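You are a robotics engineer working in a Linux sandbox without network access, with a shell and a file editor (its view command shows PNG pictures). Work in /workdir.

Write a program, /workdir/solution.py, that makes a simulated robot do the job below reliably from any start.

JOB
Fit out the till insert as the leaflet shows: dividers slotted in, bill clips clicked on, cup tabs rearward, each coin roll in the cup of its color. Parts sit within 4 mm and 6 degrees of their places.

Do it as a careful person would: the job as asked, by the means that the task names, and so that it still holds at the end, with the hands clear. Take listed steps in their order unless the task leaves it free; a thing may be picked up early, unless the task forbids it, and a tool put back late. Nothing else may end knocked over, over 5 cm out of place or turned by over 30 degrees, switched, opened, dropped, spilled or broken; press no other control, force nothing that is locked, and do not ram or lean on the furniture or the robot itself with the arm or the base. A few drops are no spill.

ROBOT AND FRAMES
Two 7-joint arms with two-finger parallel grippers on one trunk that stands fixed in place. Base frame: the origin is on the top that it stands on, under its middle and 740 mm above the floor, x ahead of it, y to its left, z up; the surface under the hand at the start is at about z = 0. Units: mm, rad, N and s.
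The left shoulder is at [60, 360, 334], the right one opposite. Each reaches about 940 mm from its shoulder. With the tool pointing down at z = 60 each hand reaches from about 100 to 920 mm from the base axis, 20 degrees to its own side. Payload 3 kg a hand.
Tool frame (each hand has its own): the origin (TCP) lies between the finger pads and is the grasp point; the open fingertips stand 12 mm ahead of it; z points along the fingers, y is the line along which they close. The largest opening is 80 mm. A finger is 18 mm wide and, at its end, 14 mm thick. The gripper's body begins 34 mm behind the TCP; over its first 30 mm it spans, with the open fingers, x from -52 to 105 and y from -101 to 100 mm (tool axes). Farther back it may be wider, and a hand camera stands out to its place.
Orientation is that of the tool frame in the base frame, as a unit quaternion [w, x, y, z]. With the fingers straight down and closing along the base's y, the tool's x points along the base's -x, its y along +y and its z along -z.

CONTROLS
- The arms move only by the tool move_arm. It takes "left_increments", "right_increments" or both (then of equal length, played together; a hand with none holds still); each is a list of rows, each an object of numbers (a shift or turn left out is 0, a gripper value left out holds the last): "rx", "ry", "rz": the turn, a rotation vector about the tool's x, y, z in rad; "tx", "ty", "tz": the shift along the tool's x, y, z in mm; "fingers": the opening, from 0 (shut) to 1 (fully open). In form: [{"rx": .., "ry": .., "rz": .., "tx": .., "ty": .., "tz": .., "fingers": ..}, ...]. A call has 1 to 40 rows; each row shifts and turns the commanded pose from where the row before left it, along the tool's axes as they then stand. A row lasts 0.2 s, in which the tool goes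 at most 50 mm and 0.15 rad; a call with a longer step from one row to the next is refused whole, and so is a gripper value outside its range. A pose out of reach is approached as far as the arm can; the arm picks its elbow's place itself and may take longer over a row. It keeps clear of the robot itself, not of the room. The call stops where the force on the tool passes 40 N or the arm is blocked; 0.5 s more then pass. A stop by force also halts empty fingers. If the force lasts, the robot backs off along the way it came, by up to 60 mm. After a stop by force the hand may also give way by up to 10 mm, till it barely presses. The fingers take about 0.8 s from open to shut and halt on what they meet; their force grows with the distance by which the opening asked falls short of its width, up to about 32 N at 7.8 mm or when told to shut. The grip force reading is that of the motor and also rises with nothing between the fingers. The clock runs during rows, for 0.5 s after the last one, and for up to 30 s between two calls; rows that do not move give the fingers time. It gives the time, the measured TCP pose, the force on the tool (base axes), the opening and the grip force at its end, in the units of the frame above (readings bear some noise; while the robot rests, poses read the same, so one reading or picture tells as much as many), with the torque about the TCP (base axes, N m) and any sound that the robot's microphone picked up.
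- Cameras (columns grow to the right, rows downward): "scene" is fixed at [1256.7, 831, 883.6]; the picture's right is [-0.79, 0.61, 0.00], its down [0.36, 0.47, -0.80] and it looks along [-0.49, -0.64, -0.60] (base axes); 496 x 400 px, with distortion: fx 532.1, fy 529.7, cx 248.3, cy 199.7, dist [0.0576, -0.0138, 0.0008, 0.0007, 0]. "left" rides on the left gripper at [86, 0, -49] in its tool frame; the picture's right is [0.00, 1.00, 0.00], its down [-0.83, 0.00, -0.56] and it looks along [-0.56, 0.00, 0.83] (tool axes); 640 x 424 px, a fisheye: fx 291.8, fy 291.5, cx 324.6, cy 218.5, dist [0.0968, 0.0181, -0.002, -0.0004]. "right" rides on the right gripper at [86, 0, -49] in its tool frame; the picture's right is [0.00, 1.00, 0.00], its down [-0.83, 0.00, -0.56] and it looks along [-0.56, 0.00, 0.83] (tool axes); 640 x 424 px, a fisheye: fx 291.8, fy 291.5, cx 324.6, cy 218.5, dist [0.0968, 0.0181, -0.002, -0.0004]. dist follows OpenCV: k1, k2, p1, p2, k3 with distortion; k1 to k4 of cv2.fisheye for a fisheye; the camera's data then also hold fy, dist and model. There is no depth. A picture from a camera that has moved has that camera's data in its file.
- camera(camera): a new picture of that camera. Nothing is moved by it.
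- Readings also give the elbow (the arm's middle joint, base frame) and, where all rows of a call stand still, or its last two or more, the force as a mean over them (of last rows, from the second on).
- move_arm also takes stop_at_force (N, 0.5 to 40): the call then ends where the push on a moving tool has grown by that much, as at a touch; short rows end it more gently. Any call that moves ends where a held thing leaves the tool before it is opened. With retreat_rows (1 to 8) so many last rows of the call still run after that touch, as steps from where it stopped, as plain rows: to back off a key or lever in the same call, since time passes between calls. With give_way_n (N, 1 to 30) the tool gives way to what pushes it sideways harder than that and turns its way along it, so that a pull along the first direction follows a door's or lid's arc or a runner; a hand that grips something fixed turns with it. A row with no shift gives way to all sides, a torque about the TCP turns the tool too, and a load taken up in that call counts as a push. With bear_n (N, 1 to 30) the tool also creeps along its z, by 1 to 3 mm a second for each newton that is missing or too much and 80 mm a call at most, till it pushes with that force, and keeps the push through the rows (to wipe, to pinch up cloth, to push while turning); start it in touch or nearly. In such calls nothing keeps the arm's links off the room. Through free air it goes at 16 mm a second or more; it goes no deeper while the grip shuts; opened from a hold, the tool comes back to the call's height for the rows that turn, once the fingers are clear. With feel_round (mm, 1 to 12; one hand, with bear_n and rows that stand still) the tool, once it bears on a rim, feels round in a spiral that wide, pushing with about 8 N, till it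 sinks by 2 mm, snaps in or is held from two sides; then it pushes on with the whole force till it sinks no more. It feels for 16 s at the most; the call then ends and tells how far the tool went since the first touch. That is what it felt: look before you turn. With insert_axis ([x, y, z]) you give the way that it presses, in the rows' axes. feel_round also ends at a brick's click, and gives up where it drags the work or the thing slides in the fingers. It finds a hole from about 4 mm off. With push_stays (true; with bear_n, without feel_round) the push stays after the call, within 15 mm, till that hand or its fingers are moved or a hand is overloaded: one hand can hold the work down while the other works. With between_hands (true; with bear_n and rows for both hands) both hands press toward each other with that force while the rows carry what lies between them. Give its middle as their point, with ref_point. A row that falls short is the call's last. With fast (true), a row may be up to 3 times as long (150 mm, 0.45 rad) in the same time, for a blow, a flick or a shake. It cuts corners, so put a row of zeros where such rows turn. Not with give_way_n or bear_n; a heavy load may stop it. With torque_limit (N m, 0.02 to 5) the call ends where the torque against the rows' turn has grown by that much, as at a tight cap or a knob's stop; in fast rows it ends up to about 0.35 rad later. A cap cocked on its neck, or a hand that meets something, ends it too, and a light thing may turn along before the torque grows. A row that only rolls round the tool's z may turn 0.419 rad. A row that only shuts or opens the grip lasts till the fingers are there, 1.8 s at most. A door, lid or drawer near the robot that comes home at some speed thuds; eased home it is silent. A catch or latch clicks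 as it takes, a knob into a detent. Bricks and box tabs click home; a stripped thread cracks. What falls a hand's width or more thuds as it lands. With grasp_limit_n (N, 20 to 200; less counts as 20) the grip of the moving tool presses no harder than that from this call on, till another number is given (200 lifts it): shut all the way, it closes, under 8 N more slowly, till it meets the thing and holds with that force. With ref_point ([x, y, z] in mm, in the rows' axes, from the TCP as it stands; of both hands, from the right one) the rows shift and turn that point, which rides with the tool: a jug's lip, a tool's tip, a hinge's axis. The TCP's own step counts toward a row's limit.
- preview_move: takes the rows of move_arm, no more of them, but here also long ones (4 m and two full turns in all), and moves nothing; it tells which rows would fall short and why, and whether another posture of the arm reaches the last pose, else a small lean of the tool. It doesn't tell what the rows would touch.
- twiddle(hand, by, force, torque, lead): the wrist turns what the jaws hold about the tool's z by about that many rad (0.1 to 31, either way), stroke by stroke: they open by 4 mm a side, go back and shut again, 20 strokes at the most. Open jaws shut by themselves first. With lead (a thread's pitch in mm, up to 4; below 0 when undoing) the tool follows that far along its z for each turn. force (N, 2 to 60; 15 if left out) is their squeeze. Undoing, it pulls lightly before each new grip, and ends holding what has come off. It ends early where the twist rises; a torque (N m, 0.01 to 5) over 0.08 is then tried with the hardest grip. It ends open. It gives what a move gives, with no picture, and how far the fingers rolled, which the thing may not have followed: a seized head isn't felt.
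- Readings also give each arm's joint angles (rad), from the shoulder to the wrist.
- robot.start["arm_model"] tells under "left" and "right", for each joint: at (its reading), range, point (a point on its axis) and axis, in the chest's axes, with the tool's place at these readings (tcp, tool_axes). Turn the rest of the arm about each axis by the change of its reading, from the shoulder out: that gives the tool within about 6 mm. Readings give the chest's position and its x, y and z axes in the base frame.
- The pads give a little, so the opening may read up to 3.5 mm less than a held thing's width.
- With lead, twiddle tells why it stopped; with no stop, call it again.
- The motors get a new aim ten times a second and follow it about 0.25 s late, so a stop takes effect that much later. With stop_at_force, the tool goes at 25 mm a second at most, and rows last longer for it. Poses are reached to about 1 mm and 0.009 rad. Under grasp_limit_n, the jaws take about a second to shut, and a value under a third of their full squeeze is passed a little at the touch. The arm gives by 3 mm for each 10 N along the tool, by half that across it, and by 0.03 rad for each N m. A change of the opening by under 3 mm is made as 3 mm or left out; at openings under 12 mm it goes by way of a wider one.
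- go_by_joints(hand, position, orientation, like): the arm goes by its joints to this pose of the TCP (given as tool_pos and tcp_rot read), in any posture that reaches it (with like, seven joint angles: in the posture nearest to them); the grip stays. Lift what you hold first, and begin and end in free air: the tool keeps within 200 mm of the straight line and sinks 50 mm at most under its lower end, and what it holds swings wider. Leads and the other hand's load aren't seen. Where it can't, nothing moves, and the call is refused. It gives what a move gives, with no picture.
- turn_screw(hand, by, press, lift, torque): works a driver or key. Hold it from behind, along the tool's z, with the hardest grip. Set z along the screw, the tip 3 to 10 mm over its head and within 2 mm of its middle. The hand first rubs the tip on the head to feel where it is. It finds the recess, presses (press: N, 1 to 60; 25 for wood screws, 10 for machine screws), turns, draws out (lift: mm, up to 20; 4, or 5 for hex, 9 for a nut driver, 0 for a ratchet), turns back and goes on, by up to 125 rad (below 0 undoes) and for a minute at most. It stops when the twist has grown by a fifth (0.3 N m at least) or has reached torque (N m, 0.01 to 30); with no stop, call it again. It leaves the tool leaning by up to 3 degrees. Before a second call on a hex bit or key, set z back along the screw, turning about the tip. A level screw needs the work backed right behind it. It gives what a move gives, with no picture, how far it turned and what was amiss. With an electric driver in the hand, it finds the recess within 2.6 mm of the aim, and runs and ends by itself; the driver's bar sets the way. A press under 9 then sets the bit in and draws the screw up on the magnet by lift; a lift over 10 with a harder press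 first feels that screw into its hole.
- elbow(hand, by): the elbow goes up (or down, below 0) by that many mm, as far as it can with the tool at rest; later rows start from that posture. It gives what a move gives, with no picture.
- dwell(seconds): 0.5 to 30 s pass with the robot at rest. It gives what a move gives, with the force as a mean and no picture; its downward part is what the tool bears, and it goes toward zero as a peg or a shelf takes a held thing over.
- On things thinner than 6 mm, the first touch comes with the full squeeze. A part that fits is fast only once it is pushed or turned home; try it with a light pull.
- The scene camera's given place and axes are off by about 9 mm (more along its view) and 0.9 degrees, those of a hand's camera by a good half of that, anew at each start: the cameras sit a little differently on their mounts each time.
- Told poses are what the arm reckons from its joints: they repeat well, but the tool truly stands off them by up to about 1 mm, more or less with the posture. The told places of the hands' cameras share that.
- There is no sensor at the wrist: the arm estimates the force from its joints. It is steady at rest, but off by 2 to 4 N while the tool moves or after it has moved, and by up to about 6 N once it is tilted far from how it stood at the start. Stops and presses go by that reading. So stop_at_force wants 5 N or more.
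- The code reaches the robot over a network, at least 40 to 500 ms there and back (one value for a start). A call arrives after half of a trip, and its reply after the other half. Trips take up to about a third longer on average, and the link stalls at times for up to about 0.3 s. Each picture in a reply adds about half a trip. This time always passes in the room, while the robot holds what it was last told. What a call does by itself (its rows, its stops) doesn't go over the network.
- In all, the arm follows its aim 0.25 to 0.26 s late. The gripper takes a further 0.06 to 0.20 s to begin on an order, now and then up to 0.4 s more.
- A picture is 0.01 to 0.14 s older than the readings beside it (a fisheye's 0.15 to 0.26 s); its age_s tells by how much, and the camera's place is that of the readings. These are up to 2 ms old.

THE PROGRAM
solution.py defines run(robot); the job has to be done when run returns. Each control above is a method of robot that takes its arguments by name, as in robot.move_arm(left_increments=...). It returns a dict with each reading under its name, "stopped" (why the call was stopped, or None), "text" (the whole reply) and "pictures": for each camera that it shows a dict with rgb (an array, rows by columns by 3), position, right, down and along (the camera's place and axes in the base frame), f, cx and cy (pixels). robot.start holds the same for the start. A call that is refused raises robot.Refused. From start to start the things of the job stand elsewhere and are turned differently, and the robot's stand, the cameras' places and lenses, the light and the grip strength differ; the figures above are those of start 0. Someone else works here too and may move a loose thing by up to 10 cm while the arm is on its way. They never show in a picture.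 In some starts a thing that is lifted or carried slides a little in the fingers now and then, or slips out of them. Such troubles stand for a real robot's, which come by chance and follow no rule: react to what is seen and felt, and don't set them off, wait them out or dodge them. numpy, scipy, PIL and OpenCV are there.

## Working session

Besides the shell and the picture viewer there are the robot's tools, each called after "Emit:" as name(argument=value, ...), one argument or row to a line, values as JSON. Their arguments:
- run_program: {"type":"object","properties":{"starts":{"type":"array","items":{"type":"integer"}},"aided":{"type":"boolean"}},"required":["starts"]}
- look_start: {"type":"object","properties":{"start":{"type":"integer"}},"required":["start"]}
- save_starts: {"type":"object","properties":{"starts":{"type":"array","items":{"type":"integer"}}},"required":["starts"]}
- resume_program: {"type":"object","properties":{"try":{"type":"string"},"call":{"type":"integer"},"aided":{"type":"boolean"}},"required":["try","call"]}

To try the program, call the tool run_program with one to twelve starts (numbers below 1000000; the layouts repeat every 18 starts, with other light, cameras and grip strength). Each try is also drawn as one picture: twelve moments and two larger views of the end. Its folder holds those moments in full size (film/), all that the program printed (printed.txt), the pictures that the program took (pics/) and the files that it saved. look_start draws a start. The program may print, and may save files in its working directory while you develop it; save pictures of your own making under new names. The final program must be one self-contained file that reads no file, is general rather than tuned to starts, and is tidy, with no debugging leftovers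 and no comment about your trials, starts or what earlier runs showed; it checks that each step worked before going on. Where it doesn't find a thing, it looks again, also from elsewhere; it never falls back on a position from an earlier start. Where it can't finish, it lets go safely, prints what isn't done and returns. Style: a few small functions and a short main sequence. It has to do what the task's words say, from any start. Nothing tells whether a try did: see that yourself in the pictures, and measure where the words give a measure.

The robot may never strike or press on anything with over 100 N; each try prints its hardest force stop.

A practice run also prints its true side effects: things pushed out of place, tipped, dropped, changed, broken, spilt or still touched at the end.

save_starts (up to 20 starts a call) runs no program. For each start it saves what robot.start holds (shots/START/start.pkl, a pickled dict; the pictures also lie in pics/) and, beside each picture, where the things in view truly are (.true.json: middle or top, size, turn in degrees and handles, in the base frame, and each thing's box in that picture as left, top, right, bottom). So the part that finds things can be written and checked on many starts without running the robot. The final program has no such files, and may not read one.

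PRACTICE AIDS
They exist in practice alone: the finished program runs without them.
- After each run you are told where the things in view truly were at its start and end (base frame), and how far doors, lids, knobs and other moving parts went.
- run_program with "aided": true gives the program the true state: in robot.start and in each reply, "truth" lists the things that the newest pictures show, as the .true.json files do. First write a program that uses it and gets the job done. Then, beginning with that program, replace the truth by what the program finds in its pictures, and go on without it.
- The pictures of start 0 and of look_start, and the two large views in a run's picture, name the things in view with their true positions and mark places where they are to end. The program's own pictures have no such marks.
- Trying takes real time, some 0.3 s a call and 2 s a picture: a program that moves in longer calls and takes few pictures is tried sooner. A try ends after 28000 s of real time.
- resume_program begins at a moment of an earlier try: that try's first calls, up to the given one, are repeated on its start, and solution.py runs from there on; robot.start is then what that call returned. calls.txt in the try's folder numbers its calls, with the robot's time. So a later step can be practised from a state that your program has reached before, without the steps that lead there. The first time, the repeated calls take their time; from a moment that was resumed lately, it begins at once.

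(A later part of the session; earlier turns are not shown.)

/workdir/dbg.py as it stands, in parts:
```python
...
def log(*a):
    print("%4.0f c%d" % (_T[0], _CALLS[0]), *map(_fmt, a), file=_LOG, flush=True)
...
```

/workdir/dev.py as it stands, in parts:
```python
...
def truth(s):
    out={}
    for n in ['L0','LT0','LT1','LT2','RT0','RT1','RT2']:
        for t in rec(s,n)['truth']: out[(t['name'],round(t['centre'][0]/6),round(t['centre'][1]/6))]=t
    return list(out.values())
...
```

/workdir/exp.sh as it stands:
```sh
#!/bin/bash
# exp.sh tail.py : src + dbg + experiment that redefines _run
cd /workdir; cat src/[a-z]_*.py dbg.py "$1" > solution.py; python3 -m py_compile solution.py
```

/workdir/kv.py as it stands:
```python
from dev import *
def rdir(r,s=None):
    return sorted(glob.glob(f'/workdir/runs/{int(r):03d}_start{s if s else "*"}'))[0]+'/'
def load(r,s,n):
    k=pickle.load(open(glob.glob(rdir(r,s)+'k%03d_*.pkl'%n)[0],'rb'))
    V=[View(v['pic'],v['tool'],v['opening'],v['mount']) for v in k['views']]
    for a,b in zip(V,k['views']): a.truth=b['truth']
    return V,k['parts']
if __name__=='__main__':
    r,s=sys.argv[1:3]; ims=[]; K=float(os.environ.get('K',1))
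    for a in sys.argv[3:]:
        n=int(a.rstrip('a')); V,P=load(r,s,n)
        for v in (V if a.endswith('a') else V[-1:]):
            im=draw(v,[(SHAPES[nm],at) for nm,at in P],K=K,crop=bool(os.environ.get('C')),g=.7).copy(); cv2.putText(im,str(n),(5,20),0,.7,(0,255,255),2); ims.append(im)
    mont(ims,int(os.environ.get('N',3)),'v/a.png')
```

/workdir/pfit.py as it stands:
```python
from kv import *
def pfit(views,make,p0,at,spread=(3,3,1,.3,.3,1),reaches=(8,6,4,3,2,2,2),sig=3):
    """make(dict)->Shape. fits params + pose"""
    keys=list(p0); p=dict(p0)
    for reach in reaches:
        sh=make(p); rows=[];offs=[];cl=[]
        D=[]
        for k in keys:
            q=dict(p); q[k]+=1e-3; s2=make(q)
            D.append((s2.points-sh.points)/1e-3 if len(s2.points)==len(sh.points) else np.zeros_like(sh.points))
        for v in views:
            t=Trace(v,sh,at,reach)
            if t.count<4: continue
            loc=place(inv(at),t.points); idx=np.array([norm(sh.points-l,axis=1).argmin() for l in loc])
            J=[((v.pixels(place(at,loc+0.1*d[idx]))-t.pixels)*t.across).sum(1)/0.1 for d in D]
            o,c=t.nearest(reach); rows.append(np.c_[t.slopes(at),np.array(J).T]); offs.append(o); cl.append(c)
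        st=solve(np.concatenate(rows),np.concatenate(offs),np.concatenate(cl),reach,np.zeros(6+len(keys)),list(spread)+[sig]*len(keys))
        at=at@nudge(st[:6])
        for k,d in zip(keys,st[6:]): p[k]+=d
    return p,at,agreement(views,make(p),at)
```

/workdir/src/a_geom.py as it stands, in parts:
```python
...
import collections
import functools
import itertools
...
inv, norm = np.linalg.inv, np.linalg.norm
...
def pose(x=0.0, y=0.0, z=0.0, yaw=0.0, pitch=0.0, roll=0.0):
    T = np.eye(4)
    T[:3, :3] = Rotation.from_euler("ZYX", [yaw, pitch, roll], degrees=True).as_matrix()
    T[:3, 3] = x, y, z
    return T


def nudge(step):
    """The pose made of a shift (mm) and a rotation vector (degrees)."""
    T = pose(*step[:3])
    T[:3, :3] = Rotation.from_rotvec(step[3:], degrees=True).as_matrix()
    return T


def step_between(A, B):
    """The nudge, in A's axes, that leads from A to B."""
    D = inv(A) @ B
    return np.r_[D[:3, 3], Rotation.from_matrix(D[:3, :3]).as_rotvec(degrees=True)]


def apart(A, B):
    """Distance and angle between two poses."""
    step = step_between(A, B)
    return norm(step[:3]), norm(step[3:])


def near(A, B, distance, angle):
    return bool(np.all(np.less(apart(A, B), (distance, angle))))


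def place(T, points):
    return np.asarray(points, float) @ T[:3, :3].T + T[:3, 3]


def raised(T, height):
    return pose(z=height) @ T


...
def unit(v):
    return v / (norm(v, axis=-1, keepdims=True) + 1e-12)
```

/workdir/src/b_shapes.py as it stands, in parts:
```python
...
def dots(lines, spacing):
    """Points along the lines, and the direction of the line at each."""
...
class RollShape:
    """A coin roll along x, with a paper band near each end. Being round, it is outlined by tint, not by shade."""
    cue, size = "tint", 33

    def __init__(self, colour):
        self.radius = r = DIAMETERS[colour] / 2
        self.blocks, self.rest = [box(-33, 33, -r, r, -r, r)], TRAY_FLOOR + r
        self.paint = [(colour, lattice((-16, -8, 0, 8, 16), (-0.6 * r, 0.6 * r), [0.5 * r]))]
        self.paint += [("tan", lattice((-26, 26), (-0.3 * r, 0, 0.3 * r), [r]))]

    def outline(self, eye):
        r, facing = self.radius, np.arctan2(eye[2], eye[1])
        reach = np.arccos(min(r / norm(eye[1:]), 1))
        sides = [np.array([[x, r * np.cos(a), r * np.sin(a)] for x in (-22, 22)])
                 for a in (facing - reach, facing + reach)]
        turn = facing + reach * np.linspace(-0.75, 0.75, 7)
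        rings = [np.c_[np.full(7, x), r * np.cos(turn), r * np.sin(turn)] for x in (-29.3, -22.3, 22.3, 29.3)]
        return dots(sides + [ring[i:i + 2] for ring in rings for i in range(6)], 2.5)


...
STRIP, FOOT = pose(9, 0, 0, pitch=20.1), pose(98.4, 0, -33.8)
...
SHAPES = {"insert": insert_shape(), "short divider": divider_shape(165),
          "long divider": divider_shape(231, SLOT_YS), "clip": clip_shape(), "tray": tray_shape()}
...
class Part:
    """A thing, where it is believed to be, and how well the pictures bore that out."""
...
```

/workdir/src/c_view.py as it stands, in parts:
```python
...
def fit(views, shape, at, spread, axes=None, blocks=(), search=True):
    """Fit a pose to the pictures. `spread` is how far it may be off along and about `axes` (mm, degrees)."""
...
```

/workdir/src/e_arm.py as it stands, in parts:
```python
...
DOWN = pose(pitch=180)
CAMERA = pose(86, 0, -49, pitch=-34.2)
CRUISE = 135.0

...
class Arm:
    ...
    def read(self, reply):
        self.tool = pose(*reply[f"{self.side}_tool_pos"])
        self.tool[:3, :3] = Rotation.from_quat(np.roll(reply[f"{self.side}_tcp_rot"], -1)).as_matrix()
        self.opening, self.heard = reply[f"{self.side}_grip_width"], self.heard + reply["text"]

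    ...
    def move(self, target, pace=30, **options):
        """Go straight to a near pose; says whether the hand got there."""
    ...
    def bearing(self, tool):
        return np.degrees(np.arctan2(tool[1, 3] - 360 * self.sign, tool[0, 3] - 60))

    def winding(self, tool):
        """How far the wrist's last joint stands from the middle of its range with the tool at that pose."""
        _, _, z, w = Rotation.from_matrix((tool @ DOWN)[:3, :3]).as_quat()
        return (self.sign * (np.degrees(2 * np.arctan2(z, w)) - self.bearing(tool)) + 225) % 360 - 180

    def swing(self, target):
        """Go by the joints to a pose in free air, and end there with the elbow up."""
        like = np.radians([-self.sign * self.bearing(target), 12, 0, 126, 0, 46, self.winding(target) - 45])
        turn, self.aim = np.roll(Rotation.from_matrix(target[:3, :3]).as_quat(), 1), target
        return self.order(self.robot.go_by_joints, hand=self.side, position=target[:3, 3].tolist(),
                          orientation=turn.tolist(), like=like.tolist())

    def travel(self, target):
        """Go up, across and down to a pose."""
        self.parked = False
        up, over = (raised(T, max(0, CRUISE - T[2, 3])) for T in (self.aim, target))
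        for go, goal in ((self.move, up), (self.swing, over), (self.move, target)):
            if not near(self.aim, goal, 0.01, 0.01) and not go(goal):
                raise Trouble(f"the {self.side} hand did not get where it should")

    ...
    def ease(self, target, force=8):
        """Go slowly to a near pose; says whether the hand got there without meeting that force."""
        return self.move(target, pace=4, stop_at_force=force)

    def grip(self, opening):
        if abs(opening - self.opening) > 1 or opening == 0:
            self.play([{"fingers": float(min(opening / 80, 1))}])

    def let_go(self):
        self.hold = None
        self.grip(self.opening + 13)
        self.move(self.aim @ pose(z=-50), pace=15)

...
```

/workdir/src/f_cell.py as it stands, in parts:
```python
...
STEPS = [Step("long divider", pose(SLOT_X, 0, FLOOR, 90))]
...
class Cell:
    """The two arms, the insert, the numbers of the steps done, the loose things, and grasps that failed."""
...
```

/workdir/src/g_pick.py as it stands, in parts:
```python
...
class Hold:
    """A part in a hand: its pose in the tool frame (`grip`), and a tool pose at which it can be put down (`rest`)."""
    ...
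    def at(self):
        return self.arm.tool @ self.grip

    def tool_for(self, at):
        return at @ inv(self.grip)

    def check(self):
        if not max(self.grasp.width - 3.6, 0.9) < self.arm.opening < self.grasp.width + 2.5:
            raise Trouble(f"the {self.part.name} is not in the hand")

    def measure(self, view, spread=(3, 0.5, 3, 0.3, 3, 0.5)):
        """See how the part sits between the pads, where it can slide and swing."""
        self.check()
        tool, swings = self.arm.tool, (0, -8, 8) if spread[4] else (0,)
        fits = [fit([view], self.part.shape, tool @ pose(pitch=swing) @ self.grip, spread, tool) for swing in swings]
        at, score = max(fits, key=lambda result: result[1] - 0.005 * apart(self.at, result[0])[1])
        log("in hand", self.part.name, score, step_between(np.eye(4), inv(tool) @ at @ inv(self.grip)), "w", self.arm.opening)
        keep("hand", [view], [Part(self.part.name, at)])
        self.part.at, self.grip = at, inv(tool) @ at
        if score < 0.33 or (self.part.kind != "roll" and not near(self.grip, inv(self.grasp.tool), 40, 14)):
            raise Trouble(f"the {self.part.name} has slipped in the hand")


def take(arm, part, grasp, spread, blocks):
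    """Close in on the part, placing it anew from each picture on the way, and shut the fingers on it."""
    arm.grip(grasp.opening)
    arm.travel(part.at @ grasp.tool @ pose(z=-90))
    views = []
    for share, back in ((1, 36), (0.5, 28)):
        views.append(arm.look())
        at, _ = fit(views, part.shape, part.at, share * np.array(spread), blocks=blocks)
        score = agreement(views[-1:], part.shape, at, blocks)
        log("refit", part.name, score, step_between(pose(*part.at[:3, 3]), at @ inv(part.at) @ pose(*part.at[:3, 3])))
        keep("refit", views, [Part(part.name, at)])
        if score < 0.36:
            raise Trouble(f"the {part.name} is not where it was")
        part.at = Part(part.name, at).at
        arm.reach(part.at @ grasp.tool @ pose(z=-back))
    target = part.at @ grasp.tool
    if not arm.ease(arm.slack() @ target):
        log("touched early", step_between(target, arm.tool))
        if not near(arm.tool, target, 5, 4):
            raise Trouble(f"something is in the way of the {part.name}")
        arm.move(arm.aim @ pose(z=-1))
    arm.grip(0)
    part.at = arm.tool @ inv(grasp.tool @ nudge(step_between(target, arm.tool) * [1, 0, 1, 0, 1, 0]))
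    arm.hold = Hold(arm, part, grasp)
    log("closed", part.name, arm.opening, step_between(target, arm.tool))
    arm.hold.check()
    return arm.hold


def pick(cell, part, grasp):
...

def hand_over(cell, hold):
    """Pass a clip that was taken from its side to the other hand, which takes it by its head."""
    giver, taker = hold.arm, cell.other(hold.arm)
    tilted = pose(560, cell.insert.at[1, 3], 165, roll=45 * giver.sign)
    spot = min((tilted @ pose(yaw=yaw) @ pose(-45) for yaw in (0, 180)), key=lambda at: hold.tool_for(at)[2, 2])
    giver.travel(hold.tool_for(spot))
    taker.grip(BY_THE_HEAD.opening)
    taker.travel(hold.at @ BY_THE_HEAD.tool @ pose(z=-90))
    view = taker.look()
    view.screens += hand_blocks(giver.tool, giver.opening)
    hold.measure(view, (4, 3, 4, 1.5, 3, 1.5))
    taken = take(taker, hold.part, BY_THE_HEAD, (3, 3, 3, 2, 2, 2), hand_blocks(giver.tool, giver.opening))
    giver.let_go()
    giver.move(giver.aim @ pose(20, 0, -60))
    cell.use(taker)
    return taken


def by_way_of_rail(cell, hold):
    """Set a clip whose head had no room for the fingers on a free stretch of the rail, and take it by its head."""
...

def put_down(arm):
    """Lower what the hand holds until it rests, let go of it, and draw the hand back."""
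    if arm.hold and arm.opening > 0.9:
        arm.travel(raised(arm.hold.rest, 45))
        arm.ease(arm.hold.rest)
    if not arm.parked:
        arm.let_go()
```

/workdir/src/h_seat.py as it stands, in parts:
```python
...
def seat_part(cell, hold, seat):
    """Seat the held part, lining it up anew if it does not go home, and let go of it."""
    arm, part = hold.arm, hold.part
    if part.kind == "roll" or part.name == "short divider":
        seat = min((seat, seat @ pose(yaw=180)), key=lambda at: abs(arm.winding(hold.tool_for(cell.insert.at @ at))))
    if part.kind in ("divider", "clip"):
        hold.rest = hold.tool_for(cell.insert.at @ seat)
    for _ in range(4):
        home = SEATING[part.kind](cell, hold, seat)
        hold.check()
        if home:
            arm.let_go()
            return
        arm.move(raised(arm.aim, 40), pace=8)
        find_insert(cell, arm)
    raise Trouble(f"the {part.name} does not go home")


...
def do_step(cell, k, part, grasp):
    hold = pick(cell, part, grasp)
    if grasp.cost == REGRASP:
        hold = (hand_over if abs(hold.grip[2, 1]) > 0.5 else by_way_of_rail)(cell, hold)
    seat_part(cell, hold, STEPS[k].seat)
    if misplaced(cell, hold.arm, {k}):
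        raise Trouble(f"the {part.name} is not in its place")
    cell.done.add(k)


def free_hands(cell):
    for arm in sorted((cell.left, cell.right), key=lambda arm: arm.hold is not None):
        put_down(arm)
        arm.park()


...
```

View /workdir/v/a.png

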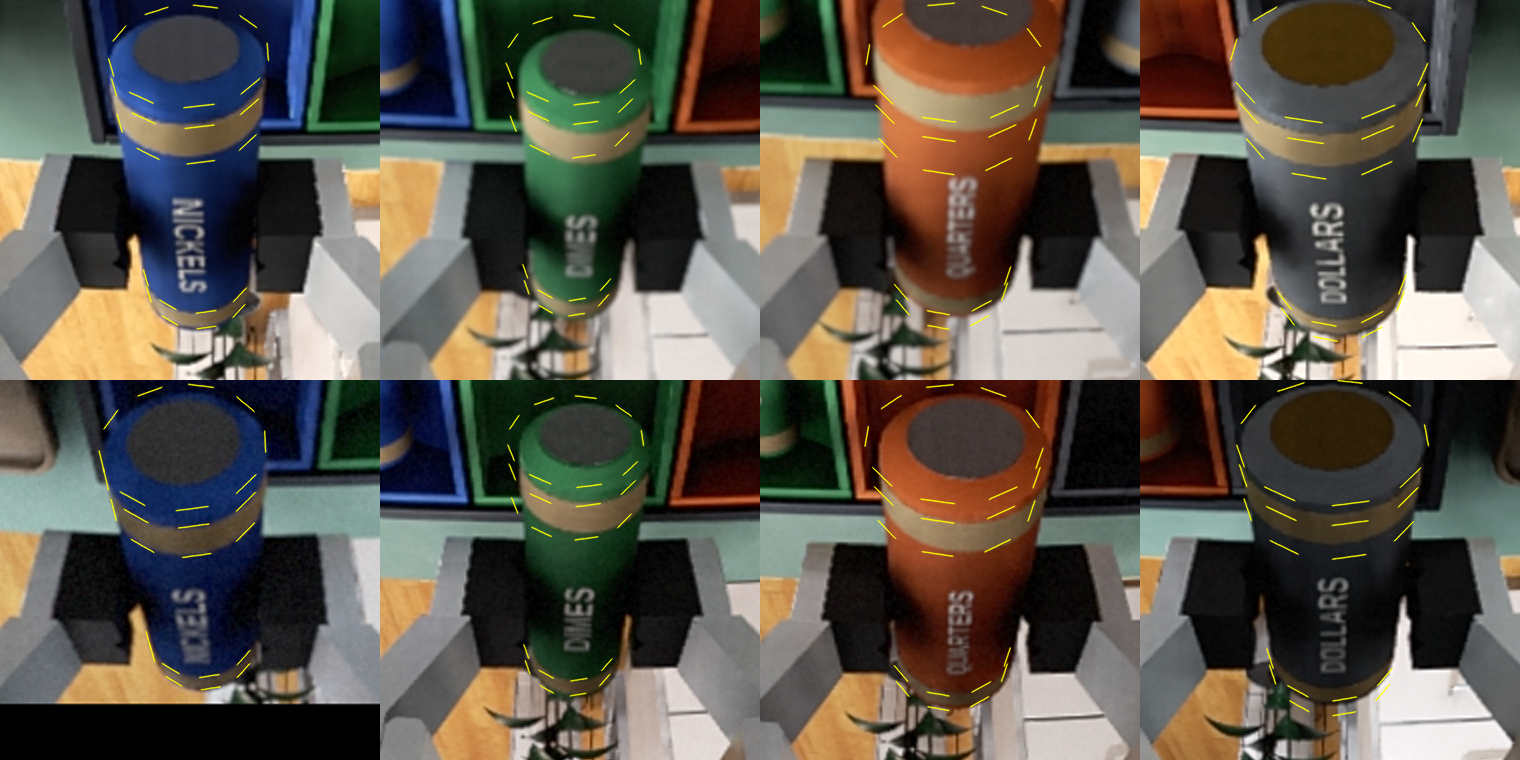

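```bash
cd /workdir; cat > p1.py <<'E'
from pfit import *
for t in truth(19):
    if 'roll' in t['name']: print(t['name'],t['size'])
class R:
    cue='tint'
    def __init__(s,p,r,eyes):
        L=[]
        for eye in eyes:
            facing=np.arctan2(eye[2],eye[1]); reach=np.arccos(min(r/norm(eye[1:]),1))
            L+=[np.array([[x,p['r']*np.cos(a),p['r']*np.sin(a)] for x in (-20,20)]) for a in (facing-reach,facing+reach)]
            turn=facing+reach*np.linspace(-.75,.75,7)
            for x in (-p['b'],-p['a'],p['a'],p['b']):
                ring=np.c_[np.full(7,x),p['r']*np.cos(turn),p['r']*np.sin(turn)]; L+=[ring[i:i+2] for i in range(6)]
            if abs(eye[0])>45:
                turn=np.linspace(0,2*np.pi,13); ring=np.c_[np.full(13,np.sign(eye[0])*p['e']),p['d']*np.cos(turn),p['d']*np.sin(turn)]; L+=[ring[i:i+2] for i in range(12)]
            s.cut=getattr(s,'cut',[])+[len(L)]
        P=[];W=[];s.own=[];k=0
        for i,(a,b) in enumerate(L):
            if i>=s.cut[k]: k+=1
            for f in ([.25,.75] if norm(b-a)<20 else np.linspace(0,1,12)): P.append(a+(b-a)*f);W.append(unit(b-a));s.own.append(k)
        s.points,s.ways,s.own,s.eyes=np.array(P),np.array(W),np.array(s.own),np.array(eyes)
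    def outline(s,eye):
        m=s.own==norm(s.eyes-eye,axis=1).argmin(); return s.points[m],s.ways[m]
for r,s in ((15,31),(16,19),(16,35)):
    for f in sorted(glob.glob(rdir(r,s)+'k*_refit.pkl')):
        n=int(f.split('/')[-1][1:4]); V,P=load(r,s,n); name,at=P[0]
        if 'roll' not in name or len(V)<2: continue
        rad=SHAPES[name].radius; eyes=[place(inv(at),v.eye) for v in V]
        p,a2,sc=pfit(V,lambda p:R(p,rad,eyes),dict(a=22.3,b=29.3,e=33,d=.72*rad,r=rad),at,spread=(3,3,.5,0,1,1))
        print(r,s,n,name,{k:round(x,1) for k,x in p.items()},round(sc,2),a2[:3,3].round(1))
E
python3 p1.py | sed 's/np.float64//g' | sort -k4,5
```

```text
dime roll [19.0, 66.0, 19.0]
nickel roll [22.0, 66.0, 22.0]
quarter roll [25.0, 66.0, 25.0]
dollar roll [27.0, 66.0, 27.0]
15 31 78 blue roll {'a': (22.4), 'b': (29.1), 'e': (32.5), 'd': (7.0), 'r': (11.3)} 0.83 [ 518.8 -216.4   16.1]
16 19 86 blue roll {'a': (22.6), 'b': (29.3), 'e': (32.6), 'd': (6.9), 'r': (11.5)} 0.8 [ 462.5 -145.4   15.5]
16 35 81 blue roll {'a': (22.4), 'b': (29.2), 'e': (32.8), 'd': (7.7), 'r': (11.4)} 0.8 [ 469.2 -147.8   15.5]
15 31 84 green roll {'a': (22.3), 'b': (29.0), 'e': (32.8), 'd': (6.7), 'r': (9.7)} 0.79 [487.8 330.2  13.9]
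16 19 104 green roll {'a': (22.2), 'b': (29.5), 'e': (32.6), 'd': (6.7), 'r': (10.2)} 0.74 [491.5 446.1  13.4]
16 19 109 green roll {'a': (22.2), 'b': (29.5), 'e': (32.8), 'd': (6.7), 'r': (10.1)} 0.74 [491.8 447.6  14.1]
16 19 114 green roll {'a': (22.2), 'b': (29.5), 'e': (32.6), 'd': (6.6), 'r': (10.2)} 0.76 [492.4 448.4  13.5]
16 19 92 green roll {'a': (22.1), 'b': (29.4), 'e': (32.6), 'd': (6.7), 'r': (10.2)} 0.74 [490.9 444.4  13.8]
16 19 97 green roll {'a': (22.2), 'b': (29.5), 'e': (32.7), 'd': (6.7), 'r': (10.1)} 0.74 [490.4 445.   14.3]
16 35 87 green roll {'a': (22.3), 'b': (29.5), 'e': (33.0), 'd': (6.5), 'r': (9.8)} 0.79 [523.7 447.4  13. ]
15 31 96 grey roll {'a': (22.3), 'b': (29.0), 'e': (32.9), 'd': (9.3), 'r': (13.7)} 0.74 [ 698.3 -249.    15.5]
16 19 120 grey roll {'a': (22.5), 'b': (29.0), 'e': (32.8), 'd': (9.2), 'r': (14.1)} 0.84 [ 592.  -152.9   18.5]
16 35 101 grey roll {'a': (22.4), 'b': (29.0), 'e': (32.7), 'd': (9.2), 'r': (14.1)} 0.77 [ 598.9 -147.9   19.3]
15 31 90 orange roll {'a': (22.7), 'b': (29.2), 'e': (32.8), 'd': (8.7), 'r': (13.0)} 0.79 [489.4 270.3  16.4]
16 19 126 orange roll {'a': (22.9), 'b': (29.3), 'e': (33.7), 'd': (8.5), 'r': (12.2)} 0.77 [494.6 373.3  18.1]
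16 35 93 orange roll {'a': (22.6), 'b': (29.0), 'e': (33.3), 'd': (8.8), 'r': (13.0)} 0.78 [521.6 387.4  17.4]
```

```bash
cd /workdir; grep "grasp .* clip" runs/016_start24/log.txt | head -3 | cut -c1-150; cat > e1.py <<'E'
def _run(robot):
    cell = Cell(robot); g = cell.left
    grasp = STRIP @ pose(roll=-90) @ pose(66, 0, 7, 180) @ DOWN
    hold = Hold(g, Part("clip", g.tool @ inv(grasp)), None)
    def j(tag): log(tag, g.tool, g.winding(g.tool), np.degrees(robot.dwell(seconds=0.5)["left_joint angles"]))
    j("start"); start = g.aim
    tilted = pose(560, 13, 165, roll=45)
    spot = min((tilted @ pose(yaw=yaw) @ pose(-45) for yaw in (0, 180)), key=lambda at: hold.tool_for(at)[2, 2])
    T = hold.tool_for(spot); log(T, g.winding(T))
    log("direct", g.swing(T)); j("direct")
    mid = g.aim @ nudge(step_between(g.aim, T) / 2)
    log("mid", g.swing(mid)); j("mid")
    log("rest", g.swing(T)); j("rest")
    log("move", g.move(T)); j("move")
    log("again", g.swing(T)); j("again")
E
./exp.sh e1.py
```

```text
 330 c205 grasp 3 clip 1.45 <583.1 248.1 15.2 | 102.2 1.1 88.0> <71.0 7.0 -22.7 | 0.0 20.1 90.0> (16 3 3)
 411 c263 grasp 4 clip 0.74 <676.7 400.8 10.5 | -171.7 -6.3 -93.7> <102.4 -7.0 -33.8 | 0.0 0.0 -90.0> (20 9 3)
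 539 c342 grasp 5 clip 0.53 <482.6 316.7 12.8 | -156.9 0.0 93.5> <71.0 7.0 -22.7 | 0.0 20.1 90.0> (16 3 3)
```

Emit:
resume_program(
  try="016_start24",
  call=359,
)

```text
start 24: the program ran to its end; ended at 594 s after 11 calls; force stops 0; side effects: till clip is still touched; picture: runs/020_start24/film.png
truly, at the start (base frame, mm): till insert middle [470.0, 14.0, 22.0], turned 93.0 degrees; long divider middle [359.0, 298.0, 22.0], turned 90.0 degrees; short divider middle [518.0, 187.0, 22.0], turned -180.0 degrees; short divider middle [518.0, 227.0, 22.0], turned -180.0 degrees; nickel cup middle [578.0, -282.0, 31.0], turned -68.0 degrees; nickel roll middle [447.0, -199.0, 15.0], turned 88.0 degrees; dime cup middle [567.0, -380.0, 31.0], turned 87.0 degrees; dime roll middle [436.0, 399.0, 13.0], turned 90.0 degrees; quarter cup middle [437.0, -376.0, 31.0], turned 90.0 degrees; quarter roll middle [437.0, 339.0, 16.0], turned 90.0 degrees; dollar cup middle [448.0, -274.0, 31.0], turned -14.0 degrees; dollar roll middle [564.0, -199.0, 18.0], turned -83.0 degrees; bill clip middle [447.0, 284.0, 14.0], turned -156.0 degrees; bill clip middle [560.0, 292.0, 14.0], turned 104.0 degrees; bill clip middle [630.0, 410.0, 18.0], turned -171.0 degrees; divider tray middle [477.0, 299.0, 17.0], turned 90.0 degrees
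truly, at the end (base frame, mm): till insert middle [470.0, 14.0, 22.0], turned 93.0 degrees; long divider middle [512.0, 15.0, 22.0], turned 93.0 degrees; short divider middle [428.0, 50.0, 22.0], turned -177.0 degrees; short divider middle [432.0, -27.0, 22.0], turned 3.0 degrees; nickel cup middle [578.0, -282.0, 31.0], turned -68.0 degrees; nickel roll middle [447.0, -199.0, 15.0], turned 88.0 degrees; dime cup middle [567.0, -380.0, 31.0], turned 87.0 degrees; dime roll middle [436.0, 399.0, 13.0], turned 90.0 degrees; quarter cup middle [437.0, -376.0, 31.0], turned 90.0 degrees; quarter roll middle [437.0, 339.0, 17.0], turned 90.0 degrees; dollar cup middle [448.0, -274.0, 31.0], turned -14.0 degrees; dollar roll middle [564.0, -199.0, 18.0], turned -83.0 degrees; bill clip middle [563.0, 21.0, 152.0], turned 94.0 degrees; bill clip middle [389.0, -68.0, 29.0], turned 93.0 degrees; bill clip middle [384.0, 9.0, 29.0], turned 93.0 degrees; divider tray middle [477.0, 299.0, 17.0], turned 90.0 degrees
```

```bash
cd /workdir; cut -c1-250 runs/020_start24/log.txt | grep -v " truth"
```

```text
 574 c1 start <426.7 269.4 134.8 | -136.4 -0.9 -176.2> 102.46 [-20.1 -6.6 36.5 161.5 18.0 21.9 43.3]
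 574 c1 <586.0 34.0 153.9 | 14.5 14.1 136.8> -83.11
 574 c1 refused it found no way there; nothing moved
 574 c1 direct False
 575 c2 direct <426.7 269.4 134.8 | -136.4 -0.9 -176.2> 102.46 [-20.1 -6.6 36.5 161.5 18.0 21.9 43.3]
 583 c3 mid True
 584 c4 mid <507.0 151.2 144.0 | -59.0 -11.5 154.4> -171.55 [-63.6 81.0 84.2 128.3 -60.0 68.4 -185.0]
 584 c4 refused it found no way there; nothing moved
 584 c4 rest False
 585 c5 rest <507.0 151.2 144.0 | -59.0 -11.5 154.4> -171.55 [-63.6 81.0 84.2 128.3 -60.0 68.4 -185.0]
 588 c6 move True
 589 c7 move <585.5 34.1 155.4 | 14.1 14.0 136.6> -83.49 [-48.3 77.5 74.1 120.6 -57.6 30.1 -110.7]
 593 c8 again True
 594 c9 again <586.2 33.8 154.0 | 14.8 14.0 137.0> -82.89 [-6.4 27.8 34.5 120.4 58.3 30.2 -187.5]
```

```bash
cd /workdir; python3 - <<'E'
def sub(f,a,b):
    s=open(f).read(); assert s.count(a)==1,(f,a,s.count(a)); open(f,'w').write(s.replace(a,b))
g='src/g_pick.py'; h='src/h_seat.py'; f='src/f_cell.py'; e='src/e_arm.py'; b='src/b_shapes.py'
sub(b,'''        return dots(sides + [ring[i:i + 2] for ring in rings for i in range(6)], 2.5)''',
'''        if abs(eye[0]) > 33 + 0.3 * norm(eye[1:]):
            turn = np.linspace(0, 2 * np.pi, 17)
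            rings.append(np.c_[np.full(17, np.sign(eye[0]) * 32.8), 0.69 * r * np.cos(turn), 0.69 * r * np.sin(turn)])
        return dots(sides + [ring[i:i + 2] for ring in rings for i in range(len(ring) - 1)], 2.5)''')
sub(b,'with a paper band near each end.','with a paper band near each end and a coin showing there.\n\n   ')
sub(b,'not by shade."""','not by shade.\n    """')
sub(e,'CRUISE = 135.0','CRUISE, CARRY = 135.0, 190.0')
sub(e,'''    def travel(self, target):
        """Go up, across and down to a pose."""
        self.parked = False
        up, over = (raised(T, max(0, CRUISE - T[2, 3])) for T in (self.aim, target))
        for go, goal in ((self.move, up), (self.swing, over), (self.move, target)):
''','''    def cross(self, target):
        """Swing to a pose; if the joints find no way there, go by way of an upright pose midway."""
        start = self.tool
        if self.swing(target) or not near(self.tool, start, 1, 1):
            return self.aim is target
        middle = pose(*(start[:3, 3] + target[:3, 3]) / 2 + (0, 0, 30))
        yaw = self.bearing(middle) + self.sign * ((self.winding(start) + self.winding(target)) / 2 - 45)
        return all(self.swing(T) or self.move(T) for T in (middle @ pose(yaw=yaw) @ DOWN, target))

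    def travel(self, target):
        """Go up, across and gently down to a pose."""
        self.parked = False
        up, over = (raised(T, max(0, (CARRY if self.hold else CRUISE) - T[2, 3])) for T in (self.aim, target))
        for go, goal in ((self.move, up), (self.cross, over), (functools.partial(self.ease, force=12), target)):
''')
sub(g,'spread=(3, 0.5, 3, 0.3, 3, 0.5)','spread=(3, 1, 3, 0.3, 3, 1)')
sub(g,'''    arm.hold = Hold(arm, part, grasp)
    log("closed", part.name, arm.opening, step_between(target, arm.tool))
    arm.hold.check()
    return arm.hold
''','''    hold = Hold(arm, part, grasp)
    log("closed", part.name, arm.opening, step_between(target, arm.tool))
    hold.check()
    arm.hold = hold
    return hold
''')
sub(g,'cell.insert.at[1, 3], 165, roll','cell.insert.at[1, 3], CARRY + 15, roll')
sub(g,'''def hand_over(cell, hold):''','''def hand_over(cell, hold, seat):''')
sub(g,'''    giver.let_go()
    giver.move''','''    taken.rest = taken.tool_for(cell.insert.at @ seat)
    giver.let_go()
    giver.move''')
s=open(g).read(); i=s.index('def put_down')
s=s[:i]+'''def put_down(arm):
    """Lower what the hand holds until it rests, and let go. A clip that hangs is drawn along to lay it down."""
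    hold = arm.hold
    if hold and arm.opening > 0.9:
        with contextlib.suppress(Trouble):
            arm.travel(raised(hold.rest, CARRY - hold.rest[2, 3]))
        down = raised(arm.aim, hold.rest[2, 3] - arm.aim[2, 3])
        arm.ease(down)
        hang = arm.tool[2, 3] - down[2, 3]
        log("put down", hang)
        if hang > 35 and hold.part.kind == "clip":
            outward = unit(place(hold.rest @ inv(hold.grasp.tool), (45, 0, -15))[:2] - hold.rest[:2, 3])
            for height in (hang + 15, hang + 14):
                arm.move(pose(*outward * hang * (height < hang + 15), height) @ down)
            arm.ease(raised(arm.aim, -50))
            arm.move(raised(down, arm.aim[2, 3] - down[2, 3]), pace=2.5, bear_n=7)
            log("laid down", step_between(down, arm.tool))
    if not arm.parked:
        arm.let_go()


'''
s=s.replace('''            for height in (hang + 15, hang + 14):
                arm.move(pose(*outward * hang * (height < hang + 15), height) @ down)
''','''            arm.move(raised(down, hang + 15))
            arm.move(pose(*outward * hang) @ arm.aim, pace=15)
''')
open(g,'w').write(s)
sub('src/a_geom.py','import functools','import contextlib\nimport functools')
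sub(h,'''    if part.kind in ("divider", "clip"):
        hold.rest = hold.tool_for(cell.insert.at @ seat)
''','')
sub(h,'''        hold = (hand_over if abs(hold.grip[2, 1]) > 0.5 else by_way_of_rail)(cell, hold)
''','''        on_its_side = abs(hold.grip[2, 1]) > 0.5
        hold = hand_over(cell, hold, STEPS[k].seat) if on_its_side else by_way_of_rail(cell, hold)
''')
sub(h,'''    free_hands(cell)
    print("Done."''','''    with contextlib.suppress(Trouble):
        free_hands(cell)
    print("Done."''')
E
./build.sh dbg.py; cat > p2.py <<'E'
from kv import *
for r,s in ((15,31),(16,19),(16,35)):
    for f in sorted(glob.glob(rdir(r,s)+'k*_hand.pkl')):
        n=int(f.split('/')[-1][1:4]); V,P=load(r,s,n); name,at=P[0]; v=V[0]
        if 'roll' not in name: continue
        nom=min((v.tool@inv(pose(x,0,8,yaw)@DOWN) for yaw in (0,180) for x in (0,10,-10)),key=lambda a:sum(apart(a,at)))
        tool=v.tool; grip=inv(tool)@nom
        fits=[fit([v],SHAPES[name],tool@pose(pitch=sw)@grip,(3,1,3,.3,3,1),tool) for sw in (0,-8,8)]
        a,sc=max(fits,key=lambda r:r[1]-.005*apart(nom,r[0])[1])
        t=[t for t in v.truth if 'roll' in t['name'] and t['centre'][2]>50][0]
        print(r,s,n,name,round(sc,2),step_between(np.eye(4),inv(tool)@a@inv(grip)).round(1),(a[:3,3]-t['centre']).round(1),t['tilt'])
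E
python3 p2.py
```

```text
1209 solution.py
15 31 79 blue roll 0.67 [ 0.1  0.2 -0.4 -0.   0.5  0. ] [-1.9 -0.1  0.9] 1
15 31 85 green roll 0.63 [ 1.   0.5 -0.3 -0.  -0.4  0.1] [0.6 0.  1.2] 1
15 31 91 orange roll 0.59 [ 0.2  0.2 -0.7 -0.   0.7 -0. ] [ 1.2 -0.1  0.8] 1
15 31 97 grey roll 0.52 [-1.1 -0.2  3.1  0.   0.2  0. ] [-2.3 -0.7  2.2] 1
16 19 87 blue roll 0.72 [ 0.5 -0.1  0.4  0.  -0.3 -0.3] [-0.8  0.4  1.1] 1
16 19 93 green roll 0.58 [ 1.5  1.4 -1.5 -0.1  2.4  0.6] [-1.5  1.6  1.1] 2
16 19 98 green roll 0.62 [ 1.3  1.1 -0.4 -0.   1.1  0.3] [-1.4  1.1  1.2] 1
16 19 100 green roll 0.61 [ 2.   1.2 -0.6 -0.   1.4  0.5] [-1.4  1.5  2.3] 8
16 19 105 green roll 0.62 [ 1.2  1.2 -0.5 -0.   0.5  0.3] [-0.4  1.1  1.2] 2
16 19 110 green roll 0.61 [ 1.2  1.2 -0.8 -0.   0.3  0.4] [-1.6  1.1  1.7] 4
16 19 115 green roll 0.6 [ 1.1  1.  -1.5 -0.   0.6  0.2] [-1.4  1.4  1.9] 4
16 19 121 grey roll 0.55 [ 1.3 -0.1  0.8  0.   0.   0.1] [-1.1 -0.1  1. ] 1
16 19 127 orange roll 0.6 [ 0.2  0.9 -1.4 -0.  -0.1  0.6] [-0.4  1.4  1.2] 1
16 35 82 blue roll 0.61 [ 0.7  0.1 -0.2 -0.   0.2  0.1] [-1.4  0.6  1.3] 1
16 35 88 green roll 0.66 [ 0.8  1.1  0.1 -0.  -0.3  0.3] [0.5 0.6 0.3] 2
16 35 94 orange roll 0.63 [ 0.5  1.3  0.2 -0.   0.2  0.4] [-0.1  0.6  0.9] 1
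16 35 96 orange roll 0.61 [ 0.7  1.4  0.5 -0.   0.6  0.4] [-0.2  0.8  1.7] 6
16 35 102 grey roll 0.52 [ 1.3 -0.  -0.1  0.   0.2  0.1] [-1.   0.6  0.9] 0
```

Emit:
run_program(
  starts=[32,24,27,28],
  aided=true,
)

```text
start 32: the program ran to its end; ended at 1157 s after 616 calls; force stops 0; side effects: none; picture: runs/021_start32/film.png
truly, at the start (base frame, mm): till insert middle [516.0, 65.0, 22.0], turned 89.0 degrees; long divider middle [443.0, 366.0, 22.0], turned 86.0 degrees; short divider middle [593.0, 243.0, 22.0], turned 176.0 degrees; short divider middle [595.0, 283.0, 22.0], turned 176.0 degrees; nickel cup middle [593.0, -232.0, 31.0], turned 84.0 degrees; nickel roll middle [472.0, -138.0, 15.0], turned 88.0 degrees; dime cup middle [563.0, -321.0, 31.0], turned 0.0 degrees; dime roll middle [527.0, 460.0, 13.0], turned 86.0 degrees; quarter cup middle [459.0, -314.0, 31.0], turned 90.0 degrees; quarter roll middle [512.0, 365.0, 16.0], turned -65.0 degrees; dollar cup middle [463.0, -226.0, 31.0], turned 93.0 degrees; dollar roll middle [602.0, -143.0, 18.0], turned 88.0 degrees; bill clip middle [634.0, 338.0, 27.0], turned 87.0 degrees; bill clip middle [642.0, 386.0, 14.0], turned -88.0 degrees; bill clip middle [643.0, 454.0, 27.0], turned 86.0 degrees; coin cup tray middle [528.0, -232.0, 6.0], turned 88.0 degrees
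truly, at the end (base frame, mm): till insert middle [513.0, 66.0, 22.0], turned 88.0 degrees; long divider middle [555.0, 64.0, 22.0], turned 88.0 degrees; short divider middle [472.0, 28.0, 22.0], turned 178.0 degrees; short divider middle [474.0, 105.0, 22.0], turned 178.0 degrees; nickel cup middle [605.0, -24.0, 31.0], turned 88.0 degrees; nickel roll middle [608.0, -25.0, 19.0], turned 88.0 degrees; dime cup middle [607.0, 34.0, 31.0], turned 89.0 degrees; dime roll middle [607.0, 34.0, 18.0], turned 88.0 degrees; quarter cup middle [609.0, 91.0, 31.0], turned 88.0 degrees; quarter roll middle [609.0, 91.0, 20.0], turned -92.0 degrees; dollar cup middle [610.0, 151.0, 31.0], turned 88.0 degrees; dollar roll middle [613.0, 151.0, 22.0], turned 88.0 degrees; bill clip middle [425.0, -9.0, 29.0], turned 88.0 degrees; bill clip middle [429.0, 146.0, 29.0], turned 89.0 degrees; bill clip middle [427.0, 68.0, 29.0], turned 89.0 degrees; divider tray middle [560.0, 358.0, 17.0], turned 86.0 degrees
Done.

start 24: the program ran to its end; ended at 937 s after 642 calls; force stops 0; side effects: none; picture: runs/021_start24/film.png
truly, at the start (base frame, mm): till insert middle [470.0, 14.0, 22.0], turned 93.0 degrees; long divider middle [359.0, 298.0, 22.0], turned 90.0 degrees; short divider middle [518.0, 187.0, 22.0], turned -180.0 degrees; short divider middle [518.0, 227.0, 22.0], turned -180.0 degrees; nickel cup middle [578.0, -282.0, 31.0], turned -68.0 degrees; nickel roll middle [447.0, -199.0, 15.0], turned 88.0 degrees; dime cup middle [567.0, -380.0, 31.0], turned 87.0 degrees; dime roll middle [436.0, 399.0, 13.0], turned 90.0 degrees; quarter cup middle [437.0, -376.0, 31.0], turned 90.0 degrees; quarter roll middle [437.0, 339.0, 16.0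], turned 90.0 degrees; dollar cup middle [448.0, -274.0, 31.0], turned -14.0 degrees; dollar roll middle [564.0, -199.0, 18.0], turned -83.0 degrees; bill clip middle [447.0, 284.0, 14.0], turned -156.0 degrees; bill clip middle [560.0, 292.0, 14.0], turned 104.0 degrees; bill clip middle [630.0, 410.0, 18.0], turned -171.0 degrees; divider tray middle [477.0, 299.0, 17.0], turned 90.0 degrees
truly, at the end (base frame, mm): till insert middle [470.0, 14.0, 22.0], turned 93.0 degrees; long divider middle [513.0, 16.0, 22.0], turned 93.0 degrees; short divider middle [428.0, 50.0, 22.0], turned -177.0 degrees; short divider middle [432.0, -27.0, 22.0], turned 3.0 degrees; nickel cup middle [570.0, -69.0, 31.0], turned 93.0 degrees; nickel roll middle [572.0, -70.0, 19.0], turned 93.0 degrees; dime cup middle [567.0, -10.0, 31.0], turned 93.0 degrees; dime roll middle [568.0, -10.0, 17.0], turned 93.0 degrees; quarter cup middle [564.0, 47.0, 31.0], turned 93.0 degrees; quarter roll middle [563.0, 48.0, 20.0], turned 93.0 degrees; dollar cup middle [561.0, 106.0, 31.0], turned 93.0 degrees; dollar roll middle [560.0, 107.0, 22.0], turned -87.0 degrees; bill clip middle [380.0, 86.0, 29.0], turned 93.0 degrees; bill clip middle [389.0, -68.0, 29.0], turned 93.0 degrees; bill clip middle [384.0, 9.0, 29.0], turned 93.0 degrees; divider tray middle [477.0, 299.0, 17.0], turned 90.0 degrees
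Done.

start 27: the program ran to its end; ended at 1059 s after 630 calls; force stops 0; side effects: none; picture: runs/021_start27/film.png
truly, at the start (base frame, mm): till insert middle [512.0, 54.0, 22.0], turned 89.0 degrees; long divider middle [412.0, 377.0, 22.0], turned 81.0 degrees; short divider middle [551.0, 242.0, 22.0], turned 171.0 degrees; short divider middle [557.0, 282.0, 22.0], turned 171.0 degrees; nickel cup middle [599.0, -235.0, 31.0], turned 86.0 degrees; nickel roll middle [474.0, -146.0, 15.0], turned 90.0 degrees; dime cup middle [598.0, -323.0, 31.0], turned 89.0 degrees; dime roll middle [504.0, 464.0, 13.0], turned 81.0 degrees; quarter cup middle [468.0, -323.0, 31.0], turned 92.0 degrees; quarter roll middle [495.0, 405.0, 16.0], turned 81.0 degrees; dollar cup middle [471.0, -247.0, 31.0], turned 93.0 degrees; dollar roll middle [604.0, -146.0, 18.0], turned 90.0 degrees; bill clip middle [509.0, 324.0, 14.0], turned 138.0 degrees; bill clip middle [609.0, 390.0, 27.0], turned 81.0 degrees; bill clip middle [679.0, 487.0, 17.0], turned -112.0 degrees; divider tray middle [528.0, 359.0, 17.0], turned 81.0 degrees
truly, at the end (base frame, mm): till insert middle [513.0, 55.0, 22.0], turned 89.0 degrees; long divider middle [554.0, 55.0, 22.0], turned 89.0 degrees; short divider middle [471.0, 18.0, 22.0], turned 179.0 degrees; short divider middle [473.0, 95.0, 22.0], turned 179.0 degrees; nickel cup middle [606.0, -34.0, 31.0], turned 89.0 degrees; nickel roll middle [609.0, -35.0, 19.0], turned -91.0 degrees; dime cup middle [607.0, 24.0, 31.0], turned 89.0 degrees; dime roll middle [608.0, 24.0, 18.0], turned 89.0 degrees; quarter cup middle [609.0, 83.0, 31.0], turned 89.0 degrees; quarter roll middle [608.0, 83.0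, 20.0], turned 89.0 degrees; dollar cup middle [610.0, 141.0, 31.0], turned 89.0 degrees; dollar roll middle [613.0, 141.0, 22.0], turned 89.0 degrees; bill clip middle [426.0, 57.0, 29.0], turned 89.0 degrees; bill clip middle [425.0, -20.0, 29.0], turned 89.0 degrees; bill clip middle [428.0, 134.0, 29.0], turned 89.0 degrees; divider tray middle [529.0, 359.0, 17.0], turned 81.0 degrees
Done.

start 28: the program ran to its end; ended at 1069 s after 631 calls; force stops 1, the hardest at 40 N; side effects: none; picture: runs/021_start28/film.png
truly, at the start (base frame, mm): till insert middle [526.0, -28.0, 22.0], turned 91.0 degrees; long divider middle [436.0, 252.0, 22.0], turned 91.0 degrees; short divider middle [595.0, 142.0, 22.0], turned -179.0 degrees; short divider middle [595.0, 182.0, 22.0], turned -179.0 degrees; nickel cup middle [595.0, -337.0, 31.0], turned 86.0 degrees; nickel roll middle [512.0, -425.0, 15.0], turned 154.0 degrees; dime cup middle [595.0, -425.0, 31.0], turned 89.0 degrees; dime roll middle [512.0, 353.0, 13.0], turned 91.0 degrees; quarter cup middle [441.0, -427.0, 31.0], turned -1.0 degrees; quarter roll middle [509.0, 250.0, 16.0], turned 99.0 degrees; dollar cup middle [465.0, -337.0, 31.0], turned 95.0 degrees; dollar roll middle [600.0, -248.0, 18.0], turned 90.0 degrees; bill clip middle [630.0, 240.0, 27.0], turned 91.0 degrees; bill clip middle [629.0, 298.0, 27.0], turned 91.0 degrees; bill clip middle [644.0, 339.0, 14.0], turned -107.0 degrees; divider tray middle [554.0, 254.0, 17.0], turned 91.0 degrees
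truly, at the end (base frame, mm): till insert middle [525.0, -27.0, 22.0], turned 91.0 degrees; long divider middle [567.0, -26.0, 22.0], turned 91.0 degrees; short divider middle [485.0, 11.0, 22.0], turned -179.0 degrees; short divider middle [485.0, -66.0, 22.0], turned 1.0 degrees; nickel cup middle [622.0, -113.0, 31.0], turned 91.0 degrees; nickel roll middle [624.0, -112.0, 19.0], turned 91.0 degrees; dime cup middle [622.0, -55.0, 31.0], turned 91.0 degrees; dime roll middle [623.0, -55.0, 17.0], turned 91.0 degrees; quarter cup middle [621.0, 3.0, 31.0], turned 91.0 degrees; quarter roll middle [621.0, 2.0, 21.0], turned 90.0 degrees; dollar cup middle [619.0, 61.0, 31.0], turned 91.0 degrees; dollar roll middle [622.0, 60.0, 22.0], turned 89.0 degrees; bill clip middle [438.0, 49.0, 29.0], turned 91.0 degrees; bill clip middle [440.0, -105.0, 29.0], turned 92.0 degrees; bill clip middle [439.0, -28.0, 29.0], turned 91.0 degrees; coin cup tray middle [530.0, -340.0, 6.0], turned 90.0 degrees
Trying again: the clip is not in the hand.
Done.
```

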